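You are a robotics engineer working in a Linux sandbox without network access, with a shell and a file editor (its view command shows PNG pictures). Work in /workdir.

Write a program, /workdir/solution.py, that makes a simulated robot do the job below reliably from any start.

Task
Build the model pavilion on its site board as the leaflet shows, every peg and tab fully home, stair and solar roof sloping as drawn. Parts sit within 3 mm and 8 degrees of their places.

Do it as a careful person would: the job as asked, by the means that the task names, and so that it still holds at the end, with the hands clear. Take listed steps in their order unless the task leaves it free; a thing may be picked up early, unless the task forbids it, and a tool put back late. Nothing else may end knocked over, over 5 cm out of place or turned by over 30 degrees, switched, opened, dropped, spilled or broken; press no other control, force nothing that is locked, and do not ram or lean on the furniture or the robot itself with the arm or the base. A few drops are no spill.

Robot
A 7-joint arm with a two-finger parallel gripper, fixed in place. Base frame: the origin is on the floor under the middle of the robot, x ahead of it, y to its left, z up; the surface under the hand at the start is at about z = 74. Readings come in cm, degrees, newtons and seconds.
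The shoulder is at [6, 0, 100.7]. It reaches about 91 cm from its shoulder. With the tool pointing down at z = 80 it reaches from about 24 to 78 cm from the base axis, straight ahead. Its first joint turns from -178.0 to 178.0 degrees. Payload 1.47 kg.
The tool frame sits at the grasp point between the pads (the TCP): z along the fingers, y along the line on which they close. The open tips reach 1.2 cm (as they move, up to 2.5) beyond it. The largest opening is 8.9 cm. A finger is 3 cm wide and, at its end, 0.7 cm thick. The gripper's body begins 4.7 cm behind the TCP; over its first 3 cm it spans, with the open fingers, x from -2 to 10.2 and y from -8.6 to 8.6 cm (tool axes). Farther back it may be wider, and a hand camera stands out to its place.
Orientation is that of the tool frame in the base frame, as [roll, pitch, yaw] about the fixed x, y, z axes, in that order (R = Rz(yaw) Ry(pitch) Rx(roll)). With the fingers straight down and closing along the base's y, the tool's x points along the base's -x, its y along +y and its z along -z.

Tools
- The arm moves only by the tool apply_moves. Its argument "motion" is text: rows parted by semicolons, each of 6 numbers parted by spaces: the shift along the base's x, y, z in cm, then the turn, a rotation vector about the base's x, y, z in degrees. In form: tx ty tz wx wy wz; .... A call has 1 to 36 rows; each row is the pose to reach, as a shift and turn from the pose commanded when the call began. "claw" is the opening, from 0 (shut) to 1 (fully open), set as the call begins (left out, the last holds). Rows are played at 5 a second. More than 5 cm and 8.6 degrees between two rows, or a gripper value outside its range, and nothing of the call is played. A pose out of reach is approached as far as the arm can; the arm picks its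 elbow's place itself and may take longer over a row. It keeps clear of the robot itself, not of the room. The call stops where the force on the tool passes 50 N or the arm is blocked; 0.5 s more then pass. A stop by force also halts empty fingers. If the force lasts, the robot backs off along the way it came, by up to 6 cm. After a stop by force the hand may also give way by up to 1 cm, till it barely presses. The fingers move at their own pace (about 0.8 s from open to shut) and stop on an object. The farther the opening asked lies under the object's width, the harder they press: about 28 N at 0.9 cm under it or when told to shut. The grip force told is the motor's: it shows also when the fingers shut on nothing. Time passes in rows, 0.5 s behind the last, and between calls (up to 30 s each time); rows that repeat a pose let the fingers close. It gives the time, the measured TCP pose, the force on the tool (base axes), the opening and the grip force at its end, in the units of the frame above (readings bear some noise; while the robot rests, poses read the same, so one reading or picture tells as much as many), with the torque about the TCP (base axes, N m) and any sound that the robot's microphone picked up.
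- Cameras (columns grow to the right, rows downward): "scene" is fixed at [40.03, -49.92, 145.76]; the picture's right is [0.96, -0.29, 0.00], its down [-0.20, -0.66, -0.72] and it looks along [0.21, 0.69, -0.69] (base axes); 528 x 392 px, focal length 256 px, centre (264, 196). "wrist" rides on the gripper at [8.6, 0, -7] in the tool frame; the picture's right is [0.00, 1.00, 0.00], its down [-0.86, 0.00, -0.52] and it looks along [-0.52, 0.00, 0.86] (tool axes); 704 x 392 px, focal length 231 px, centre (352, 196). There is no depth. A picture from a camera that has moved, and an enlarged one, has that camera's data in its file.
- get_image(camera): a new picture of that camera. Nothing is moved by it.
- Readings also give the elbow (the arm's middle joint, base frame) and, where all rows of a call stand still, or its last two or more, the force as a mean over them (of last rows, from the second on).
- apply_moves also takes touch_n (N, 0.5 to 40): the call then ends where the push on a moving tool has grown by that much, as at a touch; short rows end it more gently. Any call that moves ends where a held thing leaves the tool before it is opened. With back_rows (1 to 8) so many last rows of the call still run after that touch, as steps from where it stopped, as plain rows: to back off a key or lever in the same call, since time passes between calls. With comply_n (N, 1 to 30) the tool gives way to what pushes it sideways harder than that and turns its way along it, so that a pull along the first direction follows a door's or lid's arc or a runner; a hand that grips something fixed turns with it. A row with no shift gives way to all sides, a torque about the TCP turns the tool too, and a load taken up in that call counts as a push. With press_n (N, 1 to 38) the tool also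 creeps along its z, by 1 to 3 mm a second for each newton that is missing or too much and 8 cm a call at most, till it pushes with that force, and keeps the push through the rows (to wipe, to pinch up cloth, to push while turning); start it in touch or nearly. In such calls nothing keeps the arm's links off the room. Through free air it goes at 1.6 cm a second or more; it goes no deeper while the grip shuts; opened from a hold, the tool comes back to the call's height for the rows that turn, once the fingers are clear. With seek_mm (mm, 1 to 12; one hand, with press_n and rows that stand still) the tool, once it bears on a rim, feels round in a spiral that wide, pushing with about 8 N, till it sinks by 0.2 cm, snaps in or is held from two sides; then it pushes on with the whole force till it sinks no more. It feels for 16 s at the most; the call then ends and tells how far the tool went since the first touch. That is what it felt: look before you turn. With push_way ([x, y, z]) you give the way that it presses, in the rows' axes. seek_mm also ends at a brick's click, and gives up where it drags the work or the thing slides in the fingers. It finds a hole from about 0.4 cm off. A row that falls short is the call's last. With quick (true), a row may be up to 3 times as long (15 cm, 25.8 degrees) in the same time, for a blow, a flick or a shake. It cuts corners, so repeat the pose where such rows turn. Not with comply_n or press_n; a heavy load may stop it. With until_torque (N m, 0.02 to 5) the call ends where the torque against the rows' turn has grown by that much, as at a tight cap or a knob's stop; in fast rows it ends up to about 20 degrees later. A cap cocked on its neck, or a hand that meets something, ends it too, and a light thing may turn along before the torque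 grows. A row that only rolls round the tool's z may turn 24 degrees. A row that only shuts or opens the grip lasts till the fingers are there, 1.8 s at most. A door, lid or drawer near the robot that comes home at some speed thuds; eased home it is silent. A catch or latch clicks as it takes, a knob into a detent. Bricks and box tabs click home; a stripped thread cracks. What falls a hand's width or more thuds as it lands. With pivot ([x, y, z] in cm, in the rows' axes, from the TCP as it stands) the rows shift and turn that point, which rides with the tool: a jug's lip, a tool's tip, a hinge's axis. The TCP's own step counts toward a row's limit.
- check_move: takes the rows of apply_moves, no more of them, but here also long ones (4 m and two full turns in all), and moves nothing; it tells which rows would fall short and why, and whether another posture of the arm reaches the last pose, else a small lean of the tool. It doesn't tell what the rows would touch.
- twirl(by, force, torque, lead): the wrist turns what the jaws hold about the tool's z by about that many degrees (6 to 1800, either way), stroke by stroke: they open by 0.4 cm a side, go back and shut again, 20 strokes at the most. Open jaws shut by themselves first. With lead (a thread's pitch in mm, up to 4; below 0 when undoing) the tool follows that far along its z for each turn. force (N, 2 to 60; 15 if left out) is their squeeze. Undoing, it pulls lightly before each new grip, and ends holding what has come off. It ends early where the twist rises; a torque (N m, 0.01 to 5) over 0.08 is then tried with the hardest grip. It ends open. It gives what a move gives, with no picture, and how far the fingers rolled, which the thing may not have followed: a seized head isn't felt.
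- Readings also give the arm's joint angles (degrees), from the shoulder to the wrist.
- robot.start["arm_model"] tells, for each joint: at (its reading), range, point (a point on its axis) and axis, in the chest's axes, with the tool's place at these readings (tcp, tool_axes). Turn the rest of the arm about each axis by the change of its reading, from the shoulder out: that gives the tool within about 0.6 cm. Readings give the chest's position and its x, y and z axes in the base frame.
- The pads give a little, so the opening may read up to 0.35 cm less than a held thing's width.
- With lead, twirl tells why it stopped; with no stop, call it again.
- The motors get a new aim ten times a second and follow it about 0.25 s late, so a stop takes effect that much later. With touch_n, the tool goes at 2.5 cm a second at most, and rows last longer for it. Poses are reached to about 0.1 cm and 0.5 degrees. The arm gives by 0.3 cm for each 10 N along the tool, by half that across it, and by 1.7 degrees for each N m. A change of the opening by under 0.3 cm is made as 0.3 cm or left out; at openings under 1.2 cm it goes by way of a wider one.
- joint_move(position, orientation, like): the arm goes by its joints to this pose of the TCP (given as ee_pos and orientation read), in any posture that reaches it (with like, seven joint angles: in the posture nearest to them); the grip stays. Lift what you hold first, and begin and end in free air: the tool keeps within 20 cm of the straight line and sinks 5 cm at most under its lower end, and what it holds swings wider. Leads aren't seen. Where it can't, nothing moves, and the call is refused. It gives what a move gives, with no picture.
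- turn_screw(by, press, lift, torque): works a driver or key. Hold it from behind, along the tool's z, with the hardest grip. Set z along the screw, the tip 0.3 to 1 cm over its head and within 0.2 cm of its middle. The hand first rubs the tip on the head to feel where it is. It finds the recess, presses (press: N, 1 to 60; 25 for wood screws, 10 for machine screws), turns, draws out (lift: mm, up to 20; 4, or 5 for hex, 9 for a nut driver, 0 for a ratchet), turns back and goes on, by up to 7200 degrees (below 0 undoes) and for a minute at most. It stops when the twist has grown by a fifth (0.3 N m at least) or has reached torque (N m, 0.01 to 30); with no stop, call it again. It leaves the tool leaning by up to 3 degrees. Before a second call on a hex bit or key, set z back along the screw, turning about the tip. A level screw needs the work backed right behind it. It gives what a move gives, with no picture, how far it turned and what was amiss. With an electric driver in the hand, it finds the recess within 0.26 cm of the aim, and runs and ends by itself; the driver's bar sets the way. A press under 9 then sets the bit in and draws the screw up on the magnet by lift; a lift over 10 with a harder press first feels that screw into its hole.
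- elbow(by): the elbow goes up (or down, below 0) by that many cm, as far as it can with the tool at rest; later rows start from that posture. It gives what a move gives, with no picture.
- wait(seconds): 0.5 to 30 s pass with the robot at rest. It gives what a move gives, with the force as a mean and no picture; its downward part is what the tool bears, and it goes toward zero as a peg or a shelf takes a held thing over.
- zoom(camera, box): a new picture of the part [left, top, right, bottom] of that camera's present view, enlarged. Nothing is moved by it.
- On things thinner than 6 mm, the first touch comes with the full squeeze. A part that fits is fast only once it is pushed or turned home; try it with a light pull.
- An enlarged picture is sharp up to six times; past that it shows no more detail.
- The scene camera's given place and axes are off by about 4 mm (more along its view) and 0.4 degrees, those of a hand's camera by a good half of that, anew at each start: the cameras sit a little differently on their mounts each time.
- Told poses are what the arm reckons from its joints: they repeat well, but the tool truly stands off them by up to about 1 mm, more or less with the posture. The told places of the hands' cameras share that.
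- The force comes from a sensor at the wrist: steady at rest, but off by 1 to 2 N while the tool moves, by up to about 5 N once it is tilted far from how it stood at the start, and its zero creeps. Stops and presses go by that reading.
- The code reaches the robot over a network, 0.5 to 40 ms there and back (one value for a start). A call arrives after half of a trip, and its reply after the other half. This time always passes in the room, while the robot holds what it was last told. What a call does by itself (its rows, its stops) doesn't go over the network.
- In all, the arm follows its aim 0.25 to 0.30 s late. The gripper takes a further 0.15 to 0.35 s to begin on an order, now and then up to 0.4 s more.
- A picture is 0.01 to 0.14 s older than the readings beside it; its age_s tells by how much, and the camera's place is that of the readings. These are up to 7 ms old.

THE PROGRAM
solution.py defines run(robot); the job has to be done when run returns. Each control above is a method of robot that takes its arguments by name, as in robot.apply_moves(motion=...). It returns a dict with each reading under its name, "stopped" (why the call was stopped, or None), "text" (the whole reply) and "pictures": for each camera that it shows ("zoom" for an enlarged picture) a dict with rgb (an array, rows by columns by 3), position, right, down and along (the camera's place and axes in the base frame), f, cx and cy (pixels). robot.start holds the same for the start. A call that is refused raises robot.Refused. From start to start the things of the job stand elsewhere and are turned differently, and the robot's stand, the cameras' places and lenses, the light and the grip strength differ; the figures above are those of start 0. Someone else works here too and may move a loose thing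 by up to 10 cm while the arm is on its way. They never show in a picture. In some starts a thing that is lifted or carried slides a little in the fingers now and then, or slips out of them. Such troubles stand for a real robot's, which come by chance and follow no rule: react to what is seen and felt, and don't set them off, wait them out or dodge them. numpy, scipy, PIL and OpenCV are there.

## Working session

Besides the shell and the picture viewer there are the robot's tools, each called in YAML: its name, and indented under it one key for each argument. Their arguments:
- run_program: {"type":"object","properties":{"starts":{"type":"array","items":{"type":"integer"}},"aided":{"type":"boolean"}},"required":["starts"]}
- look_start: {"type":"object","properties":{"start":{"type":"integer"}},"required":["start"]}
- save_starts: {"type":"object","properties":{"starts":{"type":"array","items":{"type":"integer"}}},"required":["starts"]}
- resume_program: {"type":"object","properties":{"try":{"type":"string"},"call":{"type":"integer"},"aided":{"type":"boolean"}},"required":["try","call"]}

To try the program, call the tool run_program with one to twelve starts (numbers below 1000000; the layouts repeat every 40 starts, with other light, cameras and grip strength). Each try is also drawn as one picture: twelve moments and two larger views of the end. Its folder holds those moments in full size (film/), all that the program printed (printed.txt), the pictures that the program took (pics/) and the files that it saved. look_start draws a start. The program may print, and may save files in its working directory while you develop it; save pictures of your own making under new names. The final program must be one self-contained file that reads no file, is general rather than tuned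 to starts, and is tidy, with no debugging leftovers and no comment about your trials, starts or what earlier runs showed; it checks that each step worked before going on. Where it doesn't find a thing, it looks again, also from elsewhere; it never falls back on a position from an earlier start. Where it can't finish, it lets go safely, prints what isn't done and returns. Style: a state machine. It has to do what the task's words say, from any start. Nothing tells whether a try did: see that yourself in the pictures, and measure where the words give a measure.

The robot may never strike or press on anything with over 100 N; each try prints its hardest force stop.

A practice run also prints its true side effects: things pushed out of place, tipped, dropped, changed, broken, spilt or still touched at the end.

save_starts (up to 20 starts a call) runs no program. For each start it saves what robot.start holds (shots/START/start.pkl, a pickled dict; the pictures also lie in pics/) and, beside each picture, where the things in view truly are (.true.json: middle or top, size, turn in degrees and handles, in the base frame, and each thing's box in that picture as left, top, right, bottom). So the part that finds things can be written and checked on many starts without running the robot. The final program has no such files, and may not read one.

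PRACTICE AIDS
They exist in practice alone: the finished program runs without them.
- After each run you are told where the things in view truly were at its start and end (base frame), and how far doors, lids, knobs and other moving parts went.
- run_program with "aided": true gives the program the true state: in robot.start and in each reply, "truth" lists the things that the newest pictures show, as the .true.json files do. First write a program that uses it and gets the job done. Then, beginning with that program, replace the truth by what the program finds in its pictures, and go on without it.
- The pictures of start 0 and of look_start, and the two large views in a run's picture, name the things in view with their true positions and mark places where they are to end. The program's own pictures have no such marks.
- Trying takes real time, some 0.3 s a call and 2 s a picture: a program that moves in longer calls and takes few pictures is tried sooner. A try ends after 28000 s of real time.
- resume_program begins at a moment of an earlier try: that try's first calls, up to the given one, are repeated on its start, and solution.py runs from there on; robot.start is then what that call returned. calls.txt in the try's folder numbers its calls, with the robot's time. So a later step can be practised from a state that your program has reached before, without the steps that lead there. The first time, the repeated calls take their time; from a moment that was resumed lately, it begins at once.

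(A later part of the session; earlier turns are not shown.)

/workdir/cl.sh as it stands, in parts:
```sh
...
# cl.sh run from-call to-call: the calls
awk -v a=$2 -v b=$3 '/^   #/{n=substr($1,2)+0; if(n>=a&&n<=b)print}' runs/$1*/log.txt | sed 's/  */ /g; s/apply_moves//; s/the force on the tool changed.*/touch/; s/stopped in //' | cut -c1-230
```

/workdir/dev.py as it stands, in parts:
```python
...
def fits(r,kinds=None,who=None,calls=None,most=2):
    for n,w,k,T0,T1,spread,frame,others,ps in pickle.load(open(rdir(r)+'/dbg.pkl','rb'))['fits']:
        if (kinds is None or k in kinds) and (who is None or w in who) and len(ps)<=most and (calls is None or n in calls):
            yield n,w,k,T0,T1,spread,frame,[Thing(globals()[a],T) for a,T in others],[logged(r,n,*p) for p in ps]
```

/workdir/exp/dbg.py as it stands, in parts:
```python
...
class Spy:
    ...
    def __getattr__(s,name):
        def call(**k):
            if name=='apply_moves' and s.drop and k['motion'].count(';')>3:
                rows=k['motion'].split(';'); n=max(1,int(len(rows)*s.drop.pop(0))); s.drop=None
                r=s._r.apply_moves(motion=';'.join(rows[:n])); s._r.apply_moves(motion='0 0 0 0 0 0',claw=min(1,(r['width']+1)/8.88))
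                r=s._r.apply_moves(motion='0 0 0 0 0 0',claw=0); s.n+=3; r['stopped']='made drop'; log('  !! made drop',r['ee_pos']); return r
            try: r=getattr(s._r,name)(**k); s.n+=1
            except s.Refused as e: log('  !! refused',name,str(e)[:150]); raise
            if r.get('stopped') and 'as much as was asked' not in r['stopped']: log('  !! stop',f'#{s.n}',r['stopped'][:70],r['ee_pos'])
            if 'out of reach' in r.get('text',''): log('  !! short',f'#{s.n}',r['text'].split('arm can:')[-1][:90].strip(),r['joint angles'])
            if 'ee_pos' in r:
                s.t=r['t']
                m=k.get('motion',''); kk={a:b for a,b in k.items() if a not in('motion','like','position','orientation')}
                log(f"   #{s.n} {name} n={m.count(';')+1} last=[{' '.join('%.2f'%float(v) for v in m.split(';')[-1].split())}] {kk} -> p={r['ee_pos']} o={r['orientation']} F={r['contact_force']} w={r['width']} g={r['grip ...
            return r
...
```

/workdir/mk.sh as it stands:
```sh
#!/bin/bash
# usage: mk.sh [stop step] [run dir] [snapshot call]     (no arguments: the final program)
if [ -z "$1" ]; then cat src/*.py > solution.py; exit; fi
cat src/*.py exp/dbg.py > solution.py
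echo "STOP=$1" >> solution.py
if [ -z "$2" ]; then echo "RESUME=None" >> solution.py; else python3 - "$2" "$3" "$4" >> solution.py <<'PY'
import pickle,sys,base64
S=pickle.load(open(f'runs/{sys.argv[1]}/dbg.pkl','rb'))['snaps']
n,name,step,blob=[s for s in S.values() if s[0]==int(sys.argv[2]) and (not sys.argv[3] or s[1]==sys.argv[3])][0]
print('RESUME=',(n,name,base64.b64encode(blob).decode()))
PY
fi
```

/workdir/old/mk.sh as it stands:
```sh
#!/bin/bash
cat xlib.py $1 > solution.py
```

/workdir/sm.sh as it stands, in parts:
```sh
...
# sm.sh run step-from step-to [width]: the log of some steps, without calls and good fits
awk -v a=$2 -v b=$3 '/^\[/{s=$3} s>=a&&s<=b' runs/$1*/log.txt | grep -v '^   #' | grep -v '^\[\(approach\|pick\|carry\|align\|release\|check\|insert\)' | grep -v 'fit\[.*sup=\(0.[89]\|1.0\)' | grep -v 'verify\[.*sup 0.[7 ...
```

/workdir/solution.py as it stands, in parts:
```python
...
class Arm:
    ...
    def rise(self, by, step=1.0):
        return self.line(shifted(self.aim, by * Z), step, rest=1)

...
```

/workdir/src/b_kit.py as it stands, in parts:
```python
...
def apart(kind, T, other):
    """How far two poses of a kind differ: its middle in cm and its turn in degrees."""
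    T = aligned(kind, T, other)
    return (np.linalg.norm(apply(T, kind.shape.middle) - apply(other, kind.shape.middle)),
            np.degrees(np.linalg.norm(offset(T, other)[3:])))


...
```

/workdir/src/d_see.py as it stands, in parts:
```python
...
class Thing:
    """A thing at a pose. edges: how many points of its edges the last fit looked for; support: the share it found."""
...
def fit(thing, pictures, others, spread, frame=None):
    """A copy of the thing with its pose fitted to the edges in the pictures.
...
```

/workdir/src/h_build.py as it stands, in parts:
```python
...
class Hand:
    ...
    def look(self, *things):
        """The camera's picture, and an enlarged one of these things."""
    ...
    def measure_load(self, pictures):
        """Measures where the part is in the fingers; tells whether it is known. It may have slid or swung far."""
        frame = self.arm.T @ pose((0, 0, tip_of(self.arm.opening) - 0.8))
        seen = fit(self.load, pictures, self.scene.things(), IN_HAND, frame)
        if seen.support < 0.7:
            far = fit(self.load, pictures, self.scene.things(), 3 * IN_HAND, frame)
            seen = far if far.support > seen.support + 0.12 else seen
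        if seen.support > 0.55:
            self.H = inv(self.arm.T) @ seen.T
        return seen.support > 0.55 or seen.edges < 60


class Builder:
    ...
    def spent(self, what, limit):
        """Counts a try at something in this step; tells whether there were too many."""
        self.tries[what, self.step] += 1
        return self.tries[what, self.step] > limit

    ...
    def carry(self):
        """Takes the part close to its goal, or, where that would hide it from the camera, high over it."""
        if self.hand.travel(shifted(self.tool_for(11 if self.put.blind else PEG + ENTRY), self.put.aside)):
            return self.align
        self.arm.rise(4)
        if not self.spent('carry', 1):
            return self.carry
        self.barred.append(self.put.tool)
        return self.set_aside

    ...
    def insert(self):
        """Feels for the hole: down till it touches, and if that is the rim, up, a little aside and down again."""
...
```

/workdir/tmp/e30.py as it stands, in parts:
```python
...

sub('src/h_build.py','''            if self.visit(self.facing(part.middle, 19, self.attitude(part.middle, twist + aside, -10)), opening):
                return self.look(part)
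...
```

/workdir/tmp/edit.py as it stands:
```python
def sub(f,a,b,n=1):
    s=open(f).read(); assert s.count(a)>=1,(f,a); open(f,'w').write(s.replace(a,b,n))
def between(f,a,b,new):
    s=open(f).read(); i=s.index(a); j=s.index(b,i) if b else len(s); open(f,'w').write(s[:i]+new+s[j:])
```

```bash
cd /workdir; cat > tmp/c6.py <<'E'
from dev import *
for r in sys.argv[1:]:
    r=os.path.basename(r); N=0
    for n,w,k,T0,T1,spread,frame,others,ps in fits(r,who=['measure_load']):
        if spread[0]>0.3 or any(p is None for p in ps): continue
        k=globals()[k]; t=Thing(k,T0); near=fit(t,ps,others,spread,frame); N+=1
        if near.support>0.93: continue
        far=fit(t,ps,others,3*spread,frame)
        sh,tu=apart(k,far.T,near.T)
        if far.support>near.support+0.03 and (sh>0.12 or tu>2.5):
            print(r,n,k.name,'near %.2f far %.2f'%(near.support,far.support),'apart %.2f %.1f'%(sh,tu),'near moved %.2f %.1f'%apart(k,near.T,T0),'far moved %.2f %.1f'%apart(k,far.T,T0),flush=True)
    print(r,'done',N,flush=True)
E
(python3 tmp/c6.py runs/041* runs/032* runs/033* > tmp/c6a.txt 2>&1 &); python3 tmp/c6.py runs/040* runs/034* runs/035_start5[024] > tmp/c6b.txt 2>&1; sleep 45; cat tmp/c6a.txt tmp/c6b.txt | grep -v done; cat tmp/c6a.txt tmp/c6b.txt | grep -c done
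```

```text
041_start217 333 window screen near 0.85 far 0.92 apart 1.16 10.6 near moved 0.25 5.4 far moved 0.96 5.3
041_start217 336 window screen near 0.69 far 0.93 apart 1.69 20.8 near moved 0.86 10.2 far moved 1.17 10.6
041_start53 383 window screen near 0.88 far 0.97 apart 1.11 6.2 near moved 0.14 3.5 far moved 1.22 2.8
041_start53 386 window screen near 0.85 far 0.99 apart 0.90 4.1 near moved 0.22 1.9 far moved 1.11 6.1
032_start42 117 orange wall near 0.84 far 0.88 apart 0.15 0.5 near moved 0.14 0.7 far moved 0.26 0.6
23
```

```bash
cd /workdir; python3 - <<'E'
import sys; sys.path.insert(0,'tmp')
from edit import *
f='src/h_build.py'
sub(f,"        if seen.support < 0.7:\n            far = fit(self.load","        if seen.support < 0.93:\n            far = fit(self.load")
sub(f,"far.support > seen.support + 0.12 else seen","far.support > seen.support + 0.06 else seen")
sub(f,'''        self.arm.rise(4)
        if not self.spent('carry', 1):
''','''        self.arm.rise(4)
        self.hand.measure_load(self.hand.look(self.hand.load))
        if not self.spent('carry', 1):
''')
E
./mk.sh 20; python3 -c "import ast;ast.parse(open('solution.py').read())"; grep -n "def carry" -A12 src/h_build.py; grep -n "def measure_load" -A11 src/h_build.py
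```

```text
373:    def carry(self):
374-        """Takes the part close to its goal, or, where that would hide it from the camera, high over it."""
375-        if self.hand.travel(shifted(self.tool_for(11 if self.put.blind else PEG + ENTRY), self.put.aside)):
376-            return self.align
377-        self.arm.rise(4)
378-        self.hand.measure_load(self.hand.look(self.hand.load))
379-        if not self.spent('carry', 1):
380-            return self.carry
381-        self.barred.append(self.put.tool)
382-        return self.set_aside
383-
384-    def align(self):
385-        scene, hand, arm = self.scene, self.hand, self.arm
124:    def measure_load(self, pictures):
125-        """Measures where the part is in the fingers; tells whether it is known. It may have slid or swung far."""
126-        frame = self.arm.T @ pose((0, 0, tip_of(self.arm.opening) - 0.8))
127-        seen = fit(self.load, pictures, self.scene.things(), IN_HAND, frame)
128-        if seen.support < 0.93:
129-            far = fit(self.load, pictures, self.scene.things(), 3 * IN_HAND, frame)
130-            seen = far if far.support > seen.support + 0.06 else seen
131-        if seen.support > 0.55:
132-            self.H = inv(self.arm.T) @ seen.T
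133-        return seen.support > 0.55 or seen.edges < 60
134-
135-
```

run_program:
  starts: [56,138,85,175]

```text
start 56: the program ran to its end; ended at 890 s after 619 calls; force stops 0; side effects: none; picture: runs/042_start56/film.png
truly, at the start (base frame, cm): model site board middle [37.5, -12.3, 74.9], turned 17.0 degrees; grey lift core middle [41.0, 33.7, 76.5], turned -45.0 degrees; white column middle [27.5, 25.5, 77.2], turned -95.0 degrees; white column middle [27.1, 20.5, 77.2], turned -95.0 degrees; white column middle [26.6, 15.5, 77.2], turned -95.0 degrees; white column middle [26.1, 10.6, 77.2], turned -95.0 degrees; orange wall middle [32.9, 24.0, 76.9], turned -95.0 degrees; yellow end wall middle [36.5, -30.5, 77.2], turned -90.0 degrees; teal window screen middle [30.8, -34.0, 76.9], turned -90.0 degrees; round tree middle [37.7, 28.3, 76.8], turned 161.0 degrees; orange wall middle [32.2, 16.8, 76.9], turned -95.0 degrees; yellow end wall middle [36.5, -35.0, 77.2], turned -90.0 degrees; teal window screen middle [26.8, -34.0, 76.9], turned -90.0 degrees; round tree middle [50.4, 5.1, 76.8], turned 109.0 degrees; pointed tree middle [58.7, -15.1, 77.5], turned -3.0 degrees; red stair middle [48.3, -57.9, 76.8], turned -70.0 degrees
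truly, at the end (base frame, cm): model site board middle [37.5, -12.3, 74.9], turned 17.0 degrees; yellow end wall middle [28.7, -13.5, 83.0], turned 17.0 degrees; round tree middle [41.9, -18.3, 78.0], turned 41.0 degrees; orange wall middle [34.1, -15.9, 77.7], turned -163.0 degrees; yellow end wall middle [40.9, -9.8, 83.0], turned 17.0 degrees; teal window screen middle [35.9, -15.4, 82.7], turned 17.0 degrees; round tree middle [31.4, -21.4, 78.0], turned 33.0 degrees; pointed tree middle [49.7, -14.4, 78.7], turned -4.0 degrees; red stair middle [42.9, -7.9, 78.0], turned 17.0 degrees; solar roof middle [38.1, -10.6, 86.4], turned 17.0 degrees; gold lantern middle [32.9, -12.2, 90.1], turned 90.0 degrees; white upper floor middle [34.8, -11.6, 82.7], turned 17.0 degrees; grey roof middle [34.8, -11.6, 86.1], turned 17.0 degrees; blue dome middle [32.9, -12.2, 87.8], turned -66.0 degrees; model parts holder middle [32.9, -38.5, 74.5], turned -90.0 degrees; model parts holder middle [32.3, 17.5, 74.5], turned -95.0 degrees
built 20 real 1185 s 0:sear 0:hops3 13:back 13:sear 14:reco 14:sear 16:lay_

start 138: the program ran to its end; ended at 905 s after 614 calls; force stops 0; side effects: none; picture: runs/042_start138/film.png
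truly, at the start (base frame, cm): model site board middle [29.7, 35.9, 74.9], turned 119.0 degrees; grey lift core middle [33.8, 60.9, 76.5], turned -110.0 degrees; white column middle [-0.9, 55.9, 77.2], turned -48.0 degrees; white column middle [2.4, 52.2, 77.2], turned -48.0 degrees; white column middle [5.8, 48.5, 77.2], turned -48.0 degrees; white column middle [9.1, 44.8, 77.2], turned -48.0 degrees; orange wall middle [3.8, 58.9, 76.9], turned -48.0 degrees; yellow end wall middle [45.4, 21.3, 77.2], turned -45.0 degrees; teal window screen middle [43.8, 14.9, 76.9], turned -45.0 degrees; round tree middle [-5.3, 50.0, 76.8], turned -112.0 degrees; orange wall middle [8.6, 53.5, 76.9], turned -48.0 degrees; yellow end wall middle [48.6, 18.1, 77.2], turned -45.0 degrees; teal window screen middle [41.0, 12.0, 76.9], turned -45.0 degrees; round tree middle [-8.6, 65.4, 76.8], turned -101.0 degrees; pointed tree middle [10.0, 75.8, 77.5], turned 121.0 degrees; red stair middle [75.6, 19.9, 76.8], turned 29.0 degrees
truly, at the end (base frame, cm): model site board middle [29.7, 35.9, 74.9], turned 119.0 degrees; yellow end wall middle [32.7, 27.5, 83.0], turned 119.0 degrees; round tree middle [39.9, 31.8, 78.0], turned 172.0 degrees; orange wall middle [34.0, 33.4, 77.7], turned -61.0 degrees; yellow end wall middle [26.5, 38.7, 83.0], turned 119.0 degrees; teal window screen middle [33.2, 35.0, 82.7], turned 119.0 degrees; round tree middle [34.6, 41.5, 78.0], turned -177.0 degrees; pointed tree middle [29.2, 48.2, 78.7], turned 14.0 degrees; red stair middle [24.2, 40.3, 78.0], turned 120.0 degrees; solar roof middle [28.0, 36.1, 86.4], turned 119.0 degrees; gold lantern middle [30.6, 31.4, 90.1], turned -52.0 degrees; white upper floor middle [29.6, 33.1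, 82.7], turned -61.0 degrees; grey roof middle [29.7, 33.1, 86.1], turned 119.0 degrees; blue dome middle [30.6, 31.4, 87.8], turned 71.0 degrees; model parts holder middle [8.2, 54.0, 74.5], turned -48.0 degrees; model parts holder middle [48.5, 13.2, 74.5], turned -45.0 degrees
built 20 real 1263 s 0:sear 3:reco 3:sear 16:lay_ 16:hops3

start 85: the program ran to its end; ended at 795 s after 551 calls; force stops 0; side effects: none; picture: runs/042_start85/film.png
truly, at the start (base frame, cm): model site board middle [52.9, 36.1, 74.9], turned -48.0 degrees; grey lift core middle [31.2, 36.0, 76.5], turned -103.0 degrees; white column middle [12.8, 52.6, 77.2], turned -43.0 degrees; white column middle [16.5, 49.2, 77.2], turned -43.0 degrees; white column middle [20.2, 45.8, 77.2], turned -43.0 degrees; white column middle [23.8, 42.4, 77.2], turned -43.0 degrees; orange wall middle [17.3, 56.0, 76.9], turned -43.0 degrees; yellow end wall middle [61.5, 18.4, 77.2], turned -45.0 degrees; teal window screen middle [60.0, 11.9, 76.9], turned -45.0 degrees; round tree middle [17.1, 62.5, 76.8], turned 32.0 degrees; orange wall middle [22.6, 51.1, 76.9], turned -43.0 degrees; yellow end wall middle [64.7, 15.2, 77.2], turned -45.0 degrees; teal window screen middle [57.1, 9.0, 76.9], turned -45.0 degrees; round tree middle [55.8, 55.0, 76.8], turned -49.0 degrees; pointed tree middle [41.2, 52.2, 77.5], turned 79.0 degrees; red stair middle [60.0, -0.9, 76.8], turned -156.0 degrees
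truly, at the end (base frame, cm): model site board middle [52.9, 36.2, 74.9], turned -48.0 degrees; yellow end wall middle [48.1, 43.9, 83.0], turned 132.0 degrees; round tree middle [49.3, 29.6, 78.0], turned 42.0 degrees; yellow end wall middle [56.7, 34.3, 83.0], turned -48.0 degrees; round tree middle [42.0, 37.8, 78.0], turned -59.0 degrees; pointed tree middle [56.1, 24.3, 78.7], turned -2.0 degrees; solar roof middle [54.7, 36.5, 86.4], turned -48.0 degrees; gold lantern middle [51.0, 40.5, 90.1], turned -75.0 degrees; white upper floor middle [52.4, 39.1, 82.7], turned 132.0 degrees; grey roof middle [52.4, 39.1, 86.1], turned -48.0 degrees; blue dome middle [51.0, 40.6, 87.8], turned 173.0 degrees; leaflet middle [79.3, 57.5, 87.3], turned -48.0 degrees; model parts holder middle [64.7, 10.2, 74.5], turned -45.0 degrees; model parts holder middle [22.1, 51.5, 74.5], turned -43.0 degrees
built 20 real 1050 s 0:sear

start 175: the program ran to its end; ended at 794 s after 532 calls; force stops 0; side effects: none; picture: runs/042_start175/film.png
truly, at the start (base frame, cm): model site board middle [44.0, 38.6, 74.9], turned 46.0 degrees; grey lift core middle [37.4, 57.5, 76.5], turned -171.0 degrees; white column middle [11.7, 48.4, 77.2], turned -45.0 degrees; white column middle [15.2, 44.9, 77.2], turned -45.0 degrees; white column middle [18.7, 41.4, 77.2], turned -45.0 degrees; white column middle [22.3, 37.8, 77.2], turned -45.0 degrees; orange wall middle [16.3, 51.6, 76.9], turned -45.0 degrees; yellow end wall middle [57.6, 14.9, 77.2], turned -44.0 degrees; teal window screen middle [56.1, 8.4, 76.9], turned -44.0 degrees; round tree middle [30.0, 50.6, 76.8], turned -63.0 degrees; orange wall middle [21.4, 46.5, 76.9], turned -45.0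 degrees; yellow end wall middle [60.8, 11.8, 77.2], turned -44.0 degrees; teal window screen middle [53.4, 5.5, 76.9], turned -44.0 degrees; round tree middle [9.9, 59.9, 76.8], turned 154.0 degrees; pointed tree middle [36.5, 64.6, 77.5], turned -141.0 degrees; red stair middle [74.2, -6.6, 76.8], turned 147.0 degrees
truly, at the end (base frame, cm): model site board middle [43.9, 38.6, 74.9], turned 46.0 degrees; yellow end wall middle [36.7, 33.2, 83.0], turned 46.0 degrees; round tree middle [43.1, 27.7, 78.0], turned -167.0 degrees; yellow end wall middle [45.6, 42.5, 83.0], turned 46.0 degrees; round tree middle [50.7, 35.6, 78.0], turned 20.0 degrees; pointed tree middle [55.5, 42.8, 78.7], turned -77.0 degrees; red stair middle [46.5, 45.1, 78.0], turned 46.0 degrees; solar roof middle [43.6, 40.4, 86.4], turned 46.0 degrees; gold lantern middle [39.8, 36.4, 90.1], turned 136.0 degrees; white upper floor middle [41.1, 37.8, 82.7], turned 46.0 degrees; grey roof middle [41.1, 37.9, 86.1], turned 46.0 degrees; blue dome middle [39.7, 36.4, 87.8], turned 35.0 degrees; model parts holder middle [20.9, 47.0, 74.5], turned -45.0 degrees; leaflet middle [72.8, 53.2, 87.3], turned -47.0 degrees
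built 20 real 972 s 2:hops4 12:back
```

```bash
cd /workdir; for r in 042_start56 042_start138 042_start85; do echo "== $r"; awk '/^\[choose/{exit} /find |^\[|!!/' runs/$r/log.txt | sed 's/  */ /g' | cut -c1-110 | grep -v 'sup 0.9\|sup 0.8[5-9]'; done; awk '/^\[/{s=$3} s==12' runs/042_start175/log.txt | sed 's/  */ /g; s/apply_moves//; s/the force on the tool changed.*/touch/; s/stopped in //; s/ el=.*q=\[[^]]*\]//' | cut -c1-190 | sed -n 4,18p
```

```text
== 042_start56
[survey] step 0 call 0 t=0 real=0
 !! refused joint_move it found no way there; nothing moved
 !! refused joint_move it found no way there; nothing moved
[calibrate] step 0 call 49 t=25 real=33
[take_stock] step 0 call 77 t=49 real=55
 !! gone[find_parts] #77 lift core [ 34.73 -11.61 77.69]
 find solar roof: 0.81 [ 31.86 -57.61 75.11] yaw 49 tilt 25 sup 0.80 58.0s
 find lift core: 1.41 [41.03 33.74 76.33] yaw 135 tilt 0 sup 0.82 36.3s
[search] step 0 call 77 t=49 real=227
 !! refused joint_move it found no way there; nothing moved
 !! refused joint_move it found no way there; nothing moved
== 042_start138
[survey] step 0 call 0 t=0 real=0
[calibrate] step 0 call 49 t=24 real=31
[take_stock] step 0 call 84 t=49 real=58
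 find rack of walls and columns: 1.46 [ 8.13 53.95 76.98] yaw -48 tilt 0 sup 0.78 4.2s
 find rack of screens and end walls: 1.44 [48.52 13.15 77.03] yaw -45 tilt 0 sup 0.82 2.8s
 !! gone[find_parts] #84 lift core [29.52 32.96 77.79]
 find upper floor: 1.31 [25.37 80.38 76.5 ] yaw 76 tilt 0 sup 0.80 34.8s
 find stair: 1.28 [75.56 19.83 76.82] yaw 29 tilt 0 sup 0.72 26.2s
 find solar roof: 0.00 51.2s
 find lift core: 1.53 [33.73 60.84 76.49] yaw 70 tilt 0 sup 0.76 21.9s
[search] step 0 call 84 t=49 real=236
 find solar roof: 0.90 [58.57 2.97 75.1 ] yaw 107 tilt 3 sup 0.70 6.8s
== 042_start85
[survey] step 0 call 0 t=0 real=0
[calibrate] step 0 call 50 t=22 real=31
[take_stock] step 0 call 85 t=46 real=59
 find rack of walls and columns: 1.48 [22.08 51.47 76.97] yaw -43 tilt 0 sup 0.78 6.8s
 find rack of screens and end walls: 1.28 [64.7 10.23 77.01] yaw -45 tilt 0 sup 0.82 11.3s
 !! gone[find_parts] #85 lift core [52.32 38.98 77.72]
 find upper floor: 1.30 [46.24 73.98 76.48] yaw 77 tilt 0 sup 0.81 30.6s
 !! flipped[confirm] #85 solar roof tilt 2>1 lead 81.5
 find solar roof: 0.86 [73.62 -2.63 75.24] yaw 149 tilt 1 sup 0.73 57.5s
 find lift core: 1.42 [31.19 35.96 76.48] yaw 78 tilt 0 sup 0.77 16.2s
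[search] step 0 call 85 t=46 real=235
 find solar roof: 1.05 [73.62 -2.65 75.22] yaw 148 tilt 2 sup 0.73 7.2s
 fit[confirm] #341 roof: d=[-0. 0. -0.] r=[0.02 0. 0. ] sup=0.95 n=837 at [65.82 29.53 73.93] tilt 0.2
[pick] step 12 call 341 t=477 real=564
 #342  n=2 last=[-0.02 -0.03 -1.48 0.22 -0.03 0.00] {} -> p=[63.83, 29.14, 82.06] o=[-179.7, 0.1, 99.2] F=[0.0, 0.1, 0.3] w=5.89 g=0.1 
 #343  n=10 last=[0.00 0.01 -4.99 0.07 -0.05 0.03] {'touch_n': 4} -> p=[63.83, 29.25, 77.85] o=[-179.7, 0.1, 99.2] F=[-0.3, 0.4, 1.4] w=5.89 g=0.3 STOP row 10: touch
[back_off] step 12 call 343 t=482 real=566
 #344  n=8 last=[0.03 0.01 6.50 0.00 0.00 0.00] {} -> p=[63.86, 29.2, 84.37] o=[-179.8, 0.1, 99.2] F=[-0.4, 0.3, 0.5] w=5.89 g=0.0 
[choose] step 12 call 344 t=484 real=567
 grasp roof G [-2. 0. 3.16] z [ 0. 0. -1.] w 4.6 costs 2.31 0.01 0.00 play 1.3 1.3 lean 0>0 seat
[approach] step 12 call 344 t=484 real=567
 #345  n=16 last=[-0.01 -0.07 -0.71 0.02 -0.13 -89.86] {'claw': 0.6644144144144143} -> p=[63.84, 29.16, 83.67] o=[-180.0, -0.2, 9.2] F=[-0.3, 0.3, 0.3] w=5.89 g=0.1 
 #346  n=2 last=[0.00 0.00 -0.06 0.03 0.05 0.03] {} -> p=[63.85, 29.14, 83.61] o=[-180.0, -0.2, 9.4] F=[-0.3, 0.3, 0.2] w=5.89 g=0.1 
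 verify[approach] #348 roof sup 0.90 off [3.03 0.62]
 fit[confirm] #348 roof: d=[-0. -0. -0.] r=[-0.02 0. 0. ] sup=0.90 n=631 at [62.95 30.52 73.9 ] tilt 0.5
[choose] step 12 call 348 t=489 real=572
 grasp roof G [-2. 0. 3.16] z [ 0. 0. -1.] w 4.6 costs 1.91 0.17 0.28 play 1.3 1.3 lean 0>0 seat
```

```bash
cd /workdir && ls && wc -l src/* && cat mk.sh && ls old | tail -5
```

```text
cl.sh
dev.py
exp
lg.sh
log.txt
mk.sh
mont.py
old
pics
runs
shots
sm.sh
solution.py
src
start0
tmp
    20 src/0_head.py
   212 src/a_geo.py
   222 src/b_kit.py
   168 src/c_arm.py
   346 src/d_see.py
   273 src/e_find.py
   341 src/f_plan.py
   243 src/g_scene.py
   487 src/h_build.py
  2312 total
#!/bin/bash
# usage: mk.sh [stop step] [run dir] [snapshot call]     (no arguments: the final program)
if [ -z "$1" ]; then cat src/*.py > solution.py; exit; fi
cat src/*.py exp/dbg.py > solution.py
echo "STOP=$1" >> solution.py
if [ -z "$2" ]; then echo "RESUME=None" >> solution.py; else python3 - "$2" "$3" "$4" >> solution.py <<'PY'
import pickle,sys,base64
S=pickle.load(open(f'runs/{sys.argv[1]}/dbg.pkl','rb'))['snaps']
n,name,step,blob=[s for s in S.values() if s[0]==int(sys.argv[2]) and (not sys.argv[3] or s[1]==sys.argv[3])][0]
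print('RESUME=',(n,name,base64.b64encode(blob).decode()))
PY
fi
src_029
src_031
src_041
sv.py
xlib.py
```

```bash
cd /workdir && cat src/e_find.py
```

```text
# ---------------------------------------------------------------- finding things
LIKELY, SURE = 0.9, 1.35     # merits of a find: its share of fitting colour plus its share of fitting edges
CLEAR = 0.62                 # the least share of fitting edges of a thing that is there
STILL = np.array([0.15, 0.15, 0.1, 1.5, 1.5, 2.0])      # spread for a thing that was measured before


def dropped(points, eye, z):
    """Where the lines from the eye through the points meet that height."""
    return eye + (points - eye) * (z - eye[2]) / np.minimum(points[:, 2:] - eye[2], -0.5)


def loose_spread(kind, leaning):
    """How far a pose that came from colours alone may be off."""
    large = kind.shape.radius > 7
    lean = (4.0 if large else 7.0) if leaning else (0.5 if large else 4.0)
    return np.array([0.3, 0.3, 0.4 if leaning else 0.15, lean, lean, min(8.0, 30 / kind.shape.radius)])


def unlike(things, degrees, count):
    """The first so many of the things that are turned from each other by more than that."""
    found = []
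    for thing in things:
        if len(found) < count and all(apart(thing.kind, thing.T, other.T)[1] > degrees for other in found):
            found.append(thing)
    return found


class Table:
    """The table's top: its height and its outline as far as it was seen."""

    def __init__(self, z, pictures, corner):
        self.z = z
        wood = np.max([p.flatten(p.map('table') * p.unhidden, np.r_[corner, z], 1.0, (240, 240)) for p in pictures], 0)
        wood = cv2.morphologyEx((wood > 0.6).astype(np.uint8), cv2.MORPH_OPEN, np.ones((3, 3)))
        wood = cv2.morphologyEx(cv2.morphologyEx(wood, cv2.MORPH_CLOSE, np.ones((5, 5))), cv2.MORPH_OPEN, np.ones((6, 6)))
        wood = wood if wood.any() else wood + 1     # with no wood in sight, the top may be anywhere
        patches = sorted(cv2.findContours(wood, cv2.RETR_EXTERNAL, cv2.CHAIN_APPROX_SIMPLE)[0], key=cv2.contourArea)
        large = [p for p in patches if cv2.contourArea(p) > 0.3 * cv2.contourArea(patches[-1])]
        self.outline = (cv2.convexHull(np.vstack(large))[:, 0] + 0.5 + corner).astype(np.float32)

    def inside(self, point):
        """How far the point lies inside the outline."""
        return cv2.pointPolygonTest(self.outline, (float(point[0]), float(point[1])), True)

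    def places(self, shoulder):
        """Points spread over the part of the top that the arm can reach."""
        points = [np.r_[shoulder[:2] + radius * turn(Z, bearing)[:2, 0], self.z]
                  for bearing in range(-90, 91, 30) for radius in (32, 62)]
        return [p for p in points if self.inside(p) > 0]

    def covers(self, picture, height=0.0):
        """The pixels that show the top, or what stands on it up to that height and juts out by half as much."""
        rim = np.vstack([along_edge(a, b, 3) for a, b in zip(self.outline, np.roll(self.outline, 1, 0))] + [self.outline])
        rim = (np.insert(rim, 2, self.z, axis=1)[:, None] + box(height, height, (0, height))).reshape(-1, 3)
        ahead = apply(inv(picture.T), rim)[:, 2] > 1
        canvas = np.zeros(picture.size[::-1], np.uint8)
        cv2.fillConvexPoly(canvas, cv2.convexHull(picture.project(rim[ahead]).astype(np.int32)), 1)
        return canvas > 0


class Finder:
    """Looks in some pictures for things that the known ones don't account for. phantoms: finds that proved false."""

    def __init__(self, pictures, table, known, phantoms=()):
        self.pictures, self.table, self.known, self.phantoms = pictures, table, list(known), phantoms
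        self.flats = [t for t in known if t.kind in FLAT_KINDS and tilt_of(t.T) < 5]
        self.seen = {p: p.unhidden & table.covers(p, 5) for p in pictures}
        self.open = {p: self.unclaimed(p) for p in pictures}

    def unclaimed(self, picture):
        """The pixels of a colour that neither a known thing nor the floor has there, or among edges that none has."""
        colours, edges = reduce(np.logical_or, map(picture.claim, self.known), np.zeros((2, *picture.size[::-1]), bool))
        colours = colours | ~self.table.covers(picture) & (np.maximum(picture.map('pale'), picture.map('grey')) > 0.2)
        strange = picture.edges & self.seen[picture] & colours & ~edges
        gap = 3.4 * picture.f / max(picture.eye[2] - self.table.z - 2, 12)
        return self.seen[picture] & (~colours | bridged(strange, gap) & ~edges)

    def ground(self, points):
        """The height of the table, or of the highest flat thing, under each point."""
        z = np.full(len(points), self.table.z)
        for thing in self.flats:
            low, high = thing.kind.shape.blocks[0]
            local = apply(inv(thing.T), points)
            over = ((local > low) & (local < high))[:, :2].all(1)
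            z = np.where(over, np.maximum(z, thing.T[2, 3] + high[2]), z)
        return z

    def strike(self, picture, uv, over):
        """Where the pixel's ray first comes that near to the ground."""
        levels = sorted([t.T[2, 3] + t.kind.shape.blocks[0, 1, 2] for t in self.flats] + [self.table.z], reverse=True)
        points = np.array([picture.cast(uv, z + over) for z in levels])
        return points[np.argmax(self.ground(points) > np.array(levels) - 0.01)]

    def spots(self, kind, colour):
        """Places where patches of that colour lie which may belong to the kind, the likeliest first."""
        extent = np.sort(np.ptp(kind.shape.points, axis=0))
        over = min(extent[1], np.ptp(kind.shape.points[:, 2])) / 2
        found = []
        for picture in self.pictures:
            patch = ((picture.map(colour) > 0.5) & self.open[picture]).astype(np.uint8)
            scale = picture.f / (picture.eye[2] - self.table.z - over)
            gap, sliver = (max(2, int(cm * scale)) for cm in (min(0.13 * kind.shape.radius, 0.7), 0.25))
            patch = cv2.morphologyEx(patch, cv2.MORPH_CLOSE, np.ones((gap, gap)))
            patch = cv2.morphologyEx(patch, cv2.MORPH_OPEN, np.ones((sliver + 1, sliver + 1)))
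            _, _, stats, centres = cv2.connectedComponentsWithStats(patch)
            for area, centre in zip(stats[1:, cv2.CC_STAT_AREA], centres[1:]):
                spot = self.strike(picture, centre, over)
                share = area / picture.scale(spot) ** 2 / (extent[1] * extent[2] * 0.7)
                if 0.08 < share < 8 and self.table.inside(spot) > -3:
                    found.append((min(share, 1 / share), spot))
        spots, near = [], 0.5 * kind.shape.radius + 1
        votes = [sum(v for v, other in found if np.linalg.norm(spot - other) < near) + vote for vote, spot in found]
        for i in np.argsort(votes)[::-1]:
            if all(np.linalg.norm(found[i][1] - other) > near for other in spots):
                spots.append(found[i][1])
        return spots

    def match(self, things, spot, slide):
        """Slides each thing by up to that far to where its colours fit best: (gain, share that fits, thing)."""
        kind = things[0].kind
        palette, cell = kind.shape.palette, kind.shape.radius / 18
        inner, slide = 30, int(slide / cell)
        outer = 2 * (inner + slide)
        corner = spot - np.array([1, 1, 0]) * outer / 2 * cell
        views = []
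        showing = [p for p in self.pictures if p.shows(spot, -kind.shape.radius * p.scale(spot) / 2)]
        for picture in sorted(showing, key=lambda p: np.linalg.norm(p.eye - spot))[:4]:
            maps = {c: picture.flatten(picture.map(c), corner, cell, (outer, outer)) for c in palette + [kind.colour]}
            maps[kind.colour] = cv2.morphologyEx(maps[kind.colour], cv2.MORPH_CLOSE, np.ones((3, 3)))
            seen, unclaimed = (picture.flatten(m[picture].astype(np.uint8), corner, cell, (outer, outer)).astype(np.float32)
                               for m in (self.seen, self.open))
            mine = np.max(list(maps.values()), 0)
            layers = [np.clip((4 * maps[c] + 2 * mine) / 3 - 1, -1 if c == kind.colour else -0.25, 1) * (c in COLOURS)
                      for c in palette] + [-maps[kind.colour]]
            views.append((picture.eye, [layer * unclaimed for layer in layers] + [seen]))
        found = []
        for thing in things if views else ():
            gain, area, whole = 0, 0, 1
            for eye, layers in views:
                canvas = paint(thing, eye, lambda p: (dropped(p, eye, spot[2]) - spot)[:, :2] / cell + inner, (2 * inner,) * 2)
                masks = [canvas == n + 1 for n in range(len(palette))] + [grown(canvas, 4) & (canvas == 0), canvas > 0]
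                sums = [cv2.matchTemplate(layer, mask.astype(np.float32), cv2.TM_CCORR) for layer, mask in zip(layers, masks)]
                gain, area, whole = gain + sum(sums[:-1]), area + sums[-1], max(whole, masks[-1].sum())
            row, column = np.unravel_index(np.argmax(gain), gain.shape)
            slid = Thing(kind, shifted(thing.T, np.array([column - slide, row - slide, 0]) * cell))
            found.append((float(gain[row, column]), float(gain[row, column] / max(area[row, column], 0.5 * whole)), slid))
        return sorted(found, key=lambda f: -f[0])

    def merit(self, thing):
        """How well a fitted thing suits the pictures; colour can't make up for edges that are missing."""
        colour = sum(share for _, share, _ in self.match([thing], thing.middle, 0))
        return thing.support + colour - 5 * max(CLEAR - thing.support, 0)

    def guesses(self, kind, spot):
        """The kind resting at the spot in every way; over a flat thing also with its peg sunk in."""
        step, ground = 15 if kind.shape.radius < 7 else 7.5, self.ground(spot[None])[0]
        ways = [(R, ground) for R, _ in kind.rests]
        if kind.shape.radius > 12:
            ways = [(np.eye(3), self.table.z)]
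        elif ground > self.table.z:
            ways.append((np.eye(3), ground - PEG))
        for R, z in ways:
            period = 360 if abs(R[2, 2]) < 0.999 else 360 / kind.turns if kind.turns else 1
            for yaw in np.arange(0, period, step):
                yield Thing(kind, kind.resting(turn(Z, yaw) @ R, *spot[:2], z))

    def leaning(self, matches):
        """Matches in any attitude, as of a thing that leans on another, bred from the given ones."""
        rng, kind = np.random.default_rng(0), matches[0][2].kind
        for degrees in (25, 15, 8, 4):
            tries, best = [], [thing for _, _, thing in matches[:60]]
            for parent in (best[:3] + unlike(best, 40, 4)) * 12:
                R = Rotation.from_rotvec(np.radians(rng.normal(0, degrees, 3))).as_matrix() @ parent.T[:3, :3]
                T = kind.resting(R, *parent.middle[:2], 0)
                points = apply(T, kind.shape.cloud)
                tries.append(Thing(kind, shifted(T, Z * (self.ground(points) - points[:, 2]).max())))
            matches = sorted(matches + self.match(tries, matches[0][2].middle, 1.0), key=lambda m: -m[0])
        return matches

    def possible(self, thing):
        """Whether the thing is on the table and takes no known thing's room."""
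        shape = thing.kind.shape
        inner = apply(thing.T, shape.middle + 0.7 * (shape.cloud - shape.middle))
        taken = np.any([other.kind.shape.depth(apply(inv(other.T), inner)) > 0.1 for other in self.known], 0)
        return self.table.inside(thing.middle) > -2 and taken.mean() < 0.12

    def haunts(self, thing):
        """Whether this is a weak find where one of its kind has proved false before."""
        near = (np.linalg.norm(t.middle - thing.middle) < 1.5 * t.kind.shape.radius for t in self.phantoms if t.kind is thing.kind)
        return thing.support < 0.78 and any(near)

    def best_of(self, fitted):
        """The thing that best suits the pictures and accounts for most edges, and its merit."""
        most = max([t.edges for t in fitted], default=0) + 1
        return max([(t, self.merit(t)) for t in fitted], default=(None, 0.0),
                   key=lambda r: r[1] + (r[0].support - 0.4) * r[0].edges / most + 0.08 * (tilt_of(r[0].T) < 20))

    def refined(self, matches, leaning):
        """The best of the unlike matches, fitted."""
        good = (t for gain, share, t in matches[:80] if share > 0.1 and gain > 0.7 * matches[0][0] and self.possible(t))
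        return [fit(t, self.pictures, self.known, loose_spread(t.kind, leaning)) for t in unlike(good, 25, 6)]

    def at(self, kind, spot):
        """The best thing of that kind near the spot and its merit."""
        matches = self.match(list(self.guesses(kind, spot)), spot, 0.7 * kind.shape.radius + 1.2)
        fitted = self.refined(matches, False)
        best, merit = self.best_of(fitted)
        if (merit < LIKELY or best.support < 0.8) and kind.shape.radius < 12 and matches and matches[0][1] > 0.2:
            best, merit = self.best_of(fitted + self.refined(self.leaning(matches), True))
        if best is None or best.support < 0.45 or kind.shape.radius > 12:
            return best, merit
        best = max(best, fit(best, self.pictures, self.known, loose_spread(kind, True)), key=lambda t: t.support)
        return self.confirm(best, 0.0)

    def likeliest(self, thing, margin):
        """The thing, or a lookalike turn of it for which the pictures show more edges, by that many cm."""
        rivals = [Thing(thing.kind, thing.T @ T) for T in thing.kind.lookalikes]
        rivals = [fit(t, self.pictures, self.known, STILL) for t in rivals
                  if apply(t.T, t.kind.shape.points)[:, 2].min() > self.table.z - 0.3 and self.possible(t)]
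        leads = [(evidence(t, thing, self.pictures, self.known) - evidence(thing, t, self.pictures, self.known), t)
                 for t in rivals if t.support > thing.support - 0.25]
        return max([(margin, thing)] + leads, key=lambda lead: lead[0])[1]

    def confirm(self, thing, margin=1.5):
        """The thing measured anew, and its merit."""
        thing = self.likeliest(fit(thing, self.pictures, self.known, STILL), margin)
        return thing, self.merit(thing)

    def find(self, kind):
        """The best thing of that kind and its merit."""
        best = None, 0.0
        for colour in dict.fromkeys([kind.colour, kind.shape.palette[0]]):
            for spot in self.spots(kind, colour)[:6] if best[1] < LIKELY else ():
                thing, merit = self.at(kind, spot)
                if merit > best[1] and not self.haunts(thing):
                    best = thing, merit
                if best[1] > SURE:
                    break
        return best


def find_leaflet(pictures, table, shoulder):
    """The leaflet, a pale sheet that stands on the table and faces the robot, or None."""
    layers = {p: ((p.map('paper') - 2 * p.map('table') + 0.3) * p.unhidden, (p.map('table') - p.map('paper')) * p.unhidden)
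              for p in pictures}

    def rim(inward):
        points = [(x, inward) for x in np.linspace(-19, 19, 12)]
        points += [(side * (21 - inward), up) for side in (1, -1) for up in np.linspace(1.5, 16, 6)]
        return np.array(points) @ [X, SHEET_UP]

    def scores(places, margin):
        c, s = np.cos(np.radians(places[:, 2:])), np.sin(np.radians(places[:, 2:]))
        total = 0
        for i, probes in enumerate((np.vstack([rim(margin), rim(4 * margin)]), rim(-margin))):
            x, y, z = probes.T
            points = np.dstack([places[:, :1] + c * x - s * y, places[:, 1:2] + s * x + c * y, table.z + z + 0 * c])
            for picture in pictures:
                uv = (picture.project(points) - 0.5).astype(np.float32)
                total = total + cv2.remap(layers[picture][i], uv[..., 0], uv[..., 1], cv2.INTER_LINEAR).mean(1)
        return total

    low, high = table.outline.min(0), table.outline.max(0)
    places = np.array([(x, y, np.degrees(np.arctan2(y - shoulder[1], x - shoulder[0])) - 90 + aside)
                       for x in np.arange(low[0], high[0], 2.5) for y in np.arange(low[1], high[1], 2.5)
                       if table.inside((x, y)) > 0 for aside in range(-70, 71, 10)])
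    rng = np.random.default_rng(0)
    for margin in (2.0, 1.4, 0.8, 0.4, 0.25, 0.25):
        rated = np.concatenate([scores(chunk, margin) for chunk in np.array_split(places, len(places) // 4000 + 1)])
        best = places[np.argsort(-rated)[:20]]
        places = np.repeat(best, 60, 0) + rng.normal(size=(1200, 3)) * [0.7, 0.7, 2.2] * margin
    return Thing(LEAFLET, level(*best[0, :2], table.z, best[0, 2])) if rated.max() > 3 else None
```

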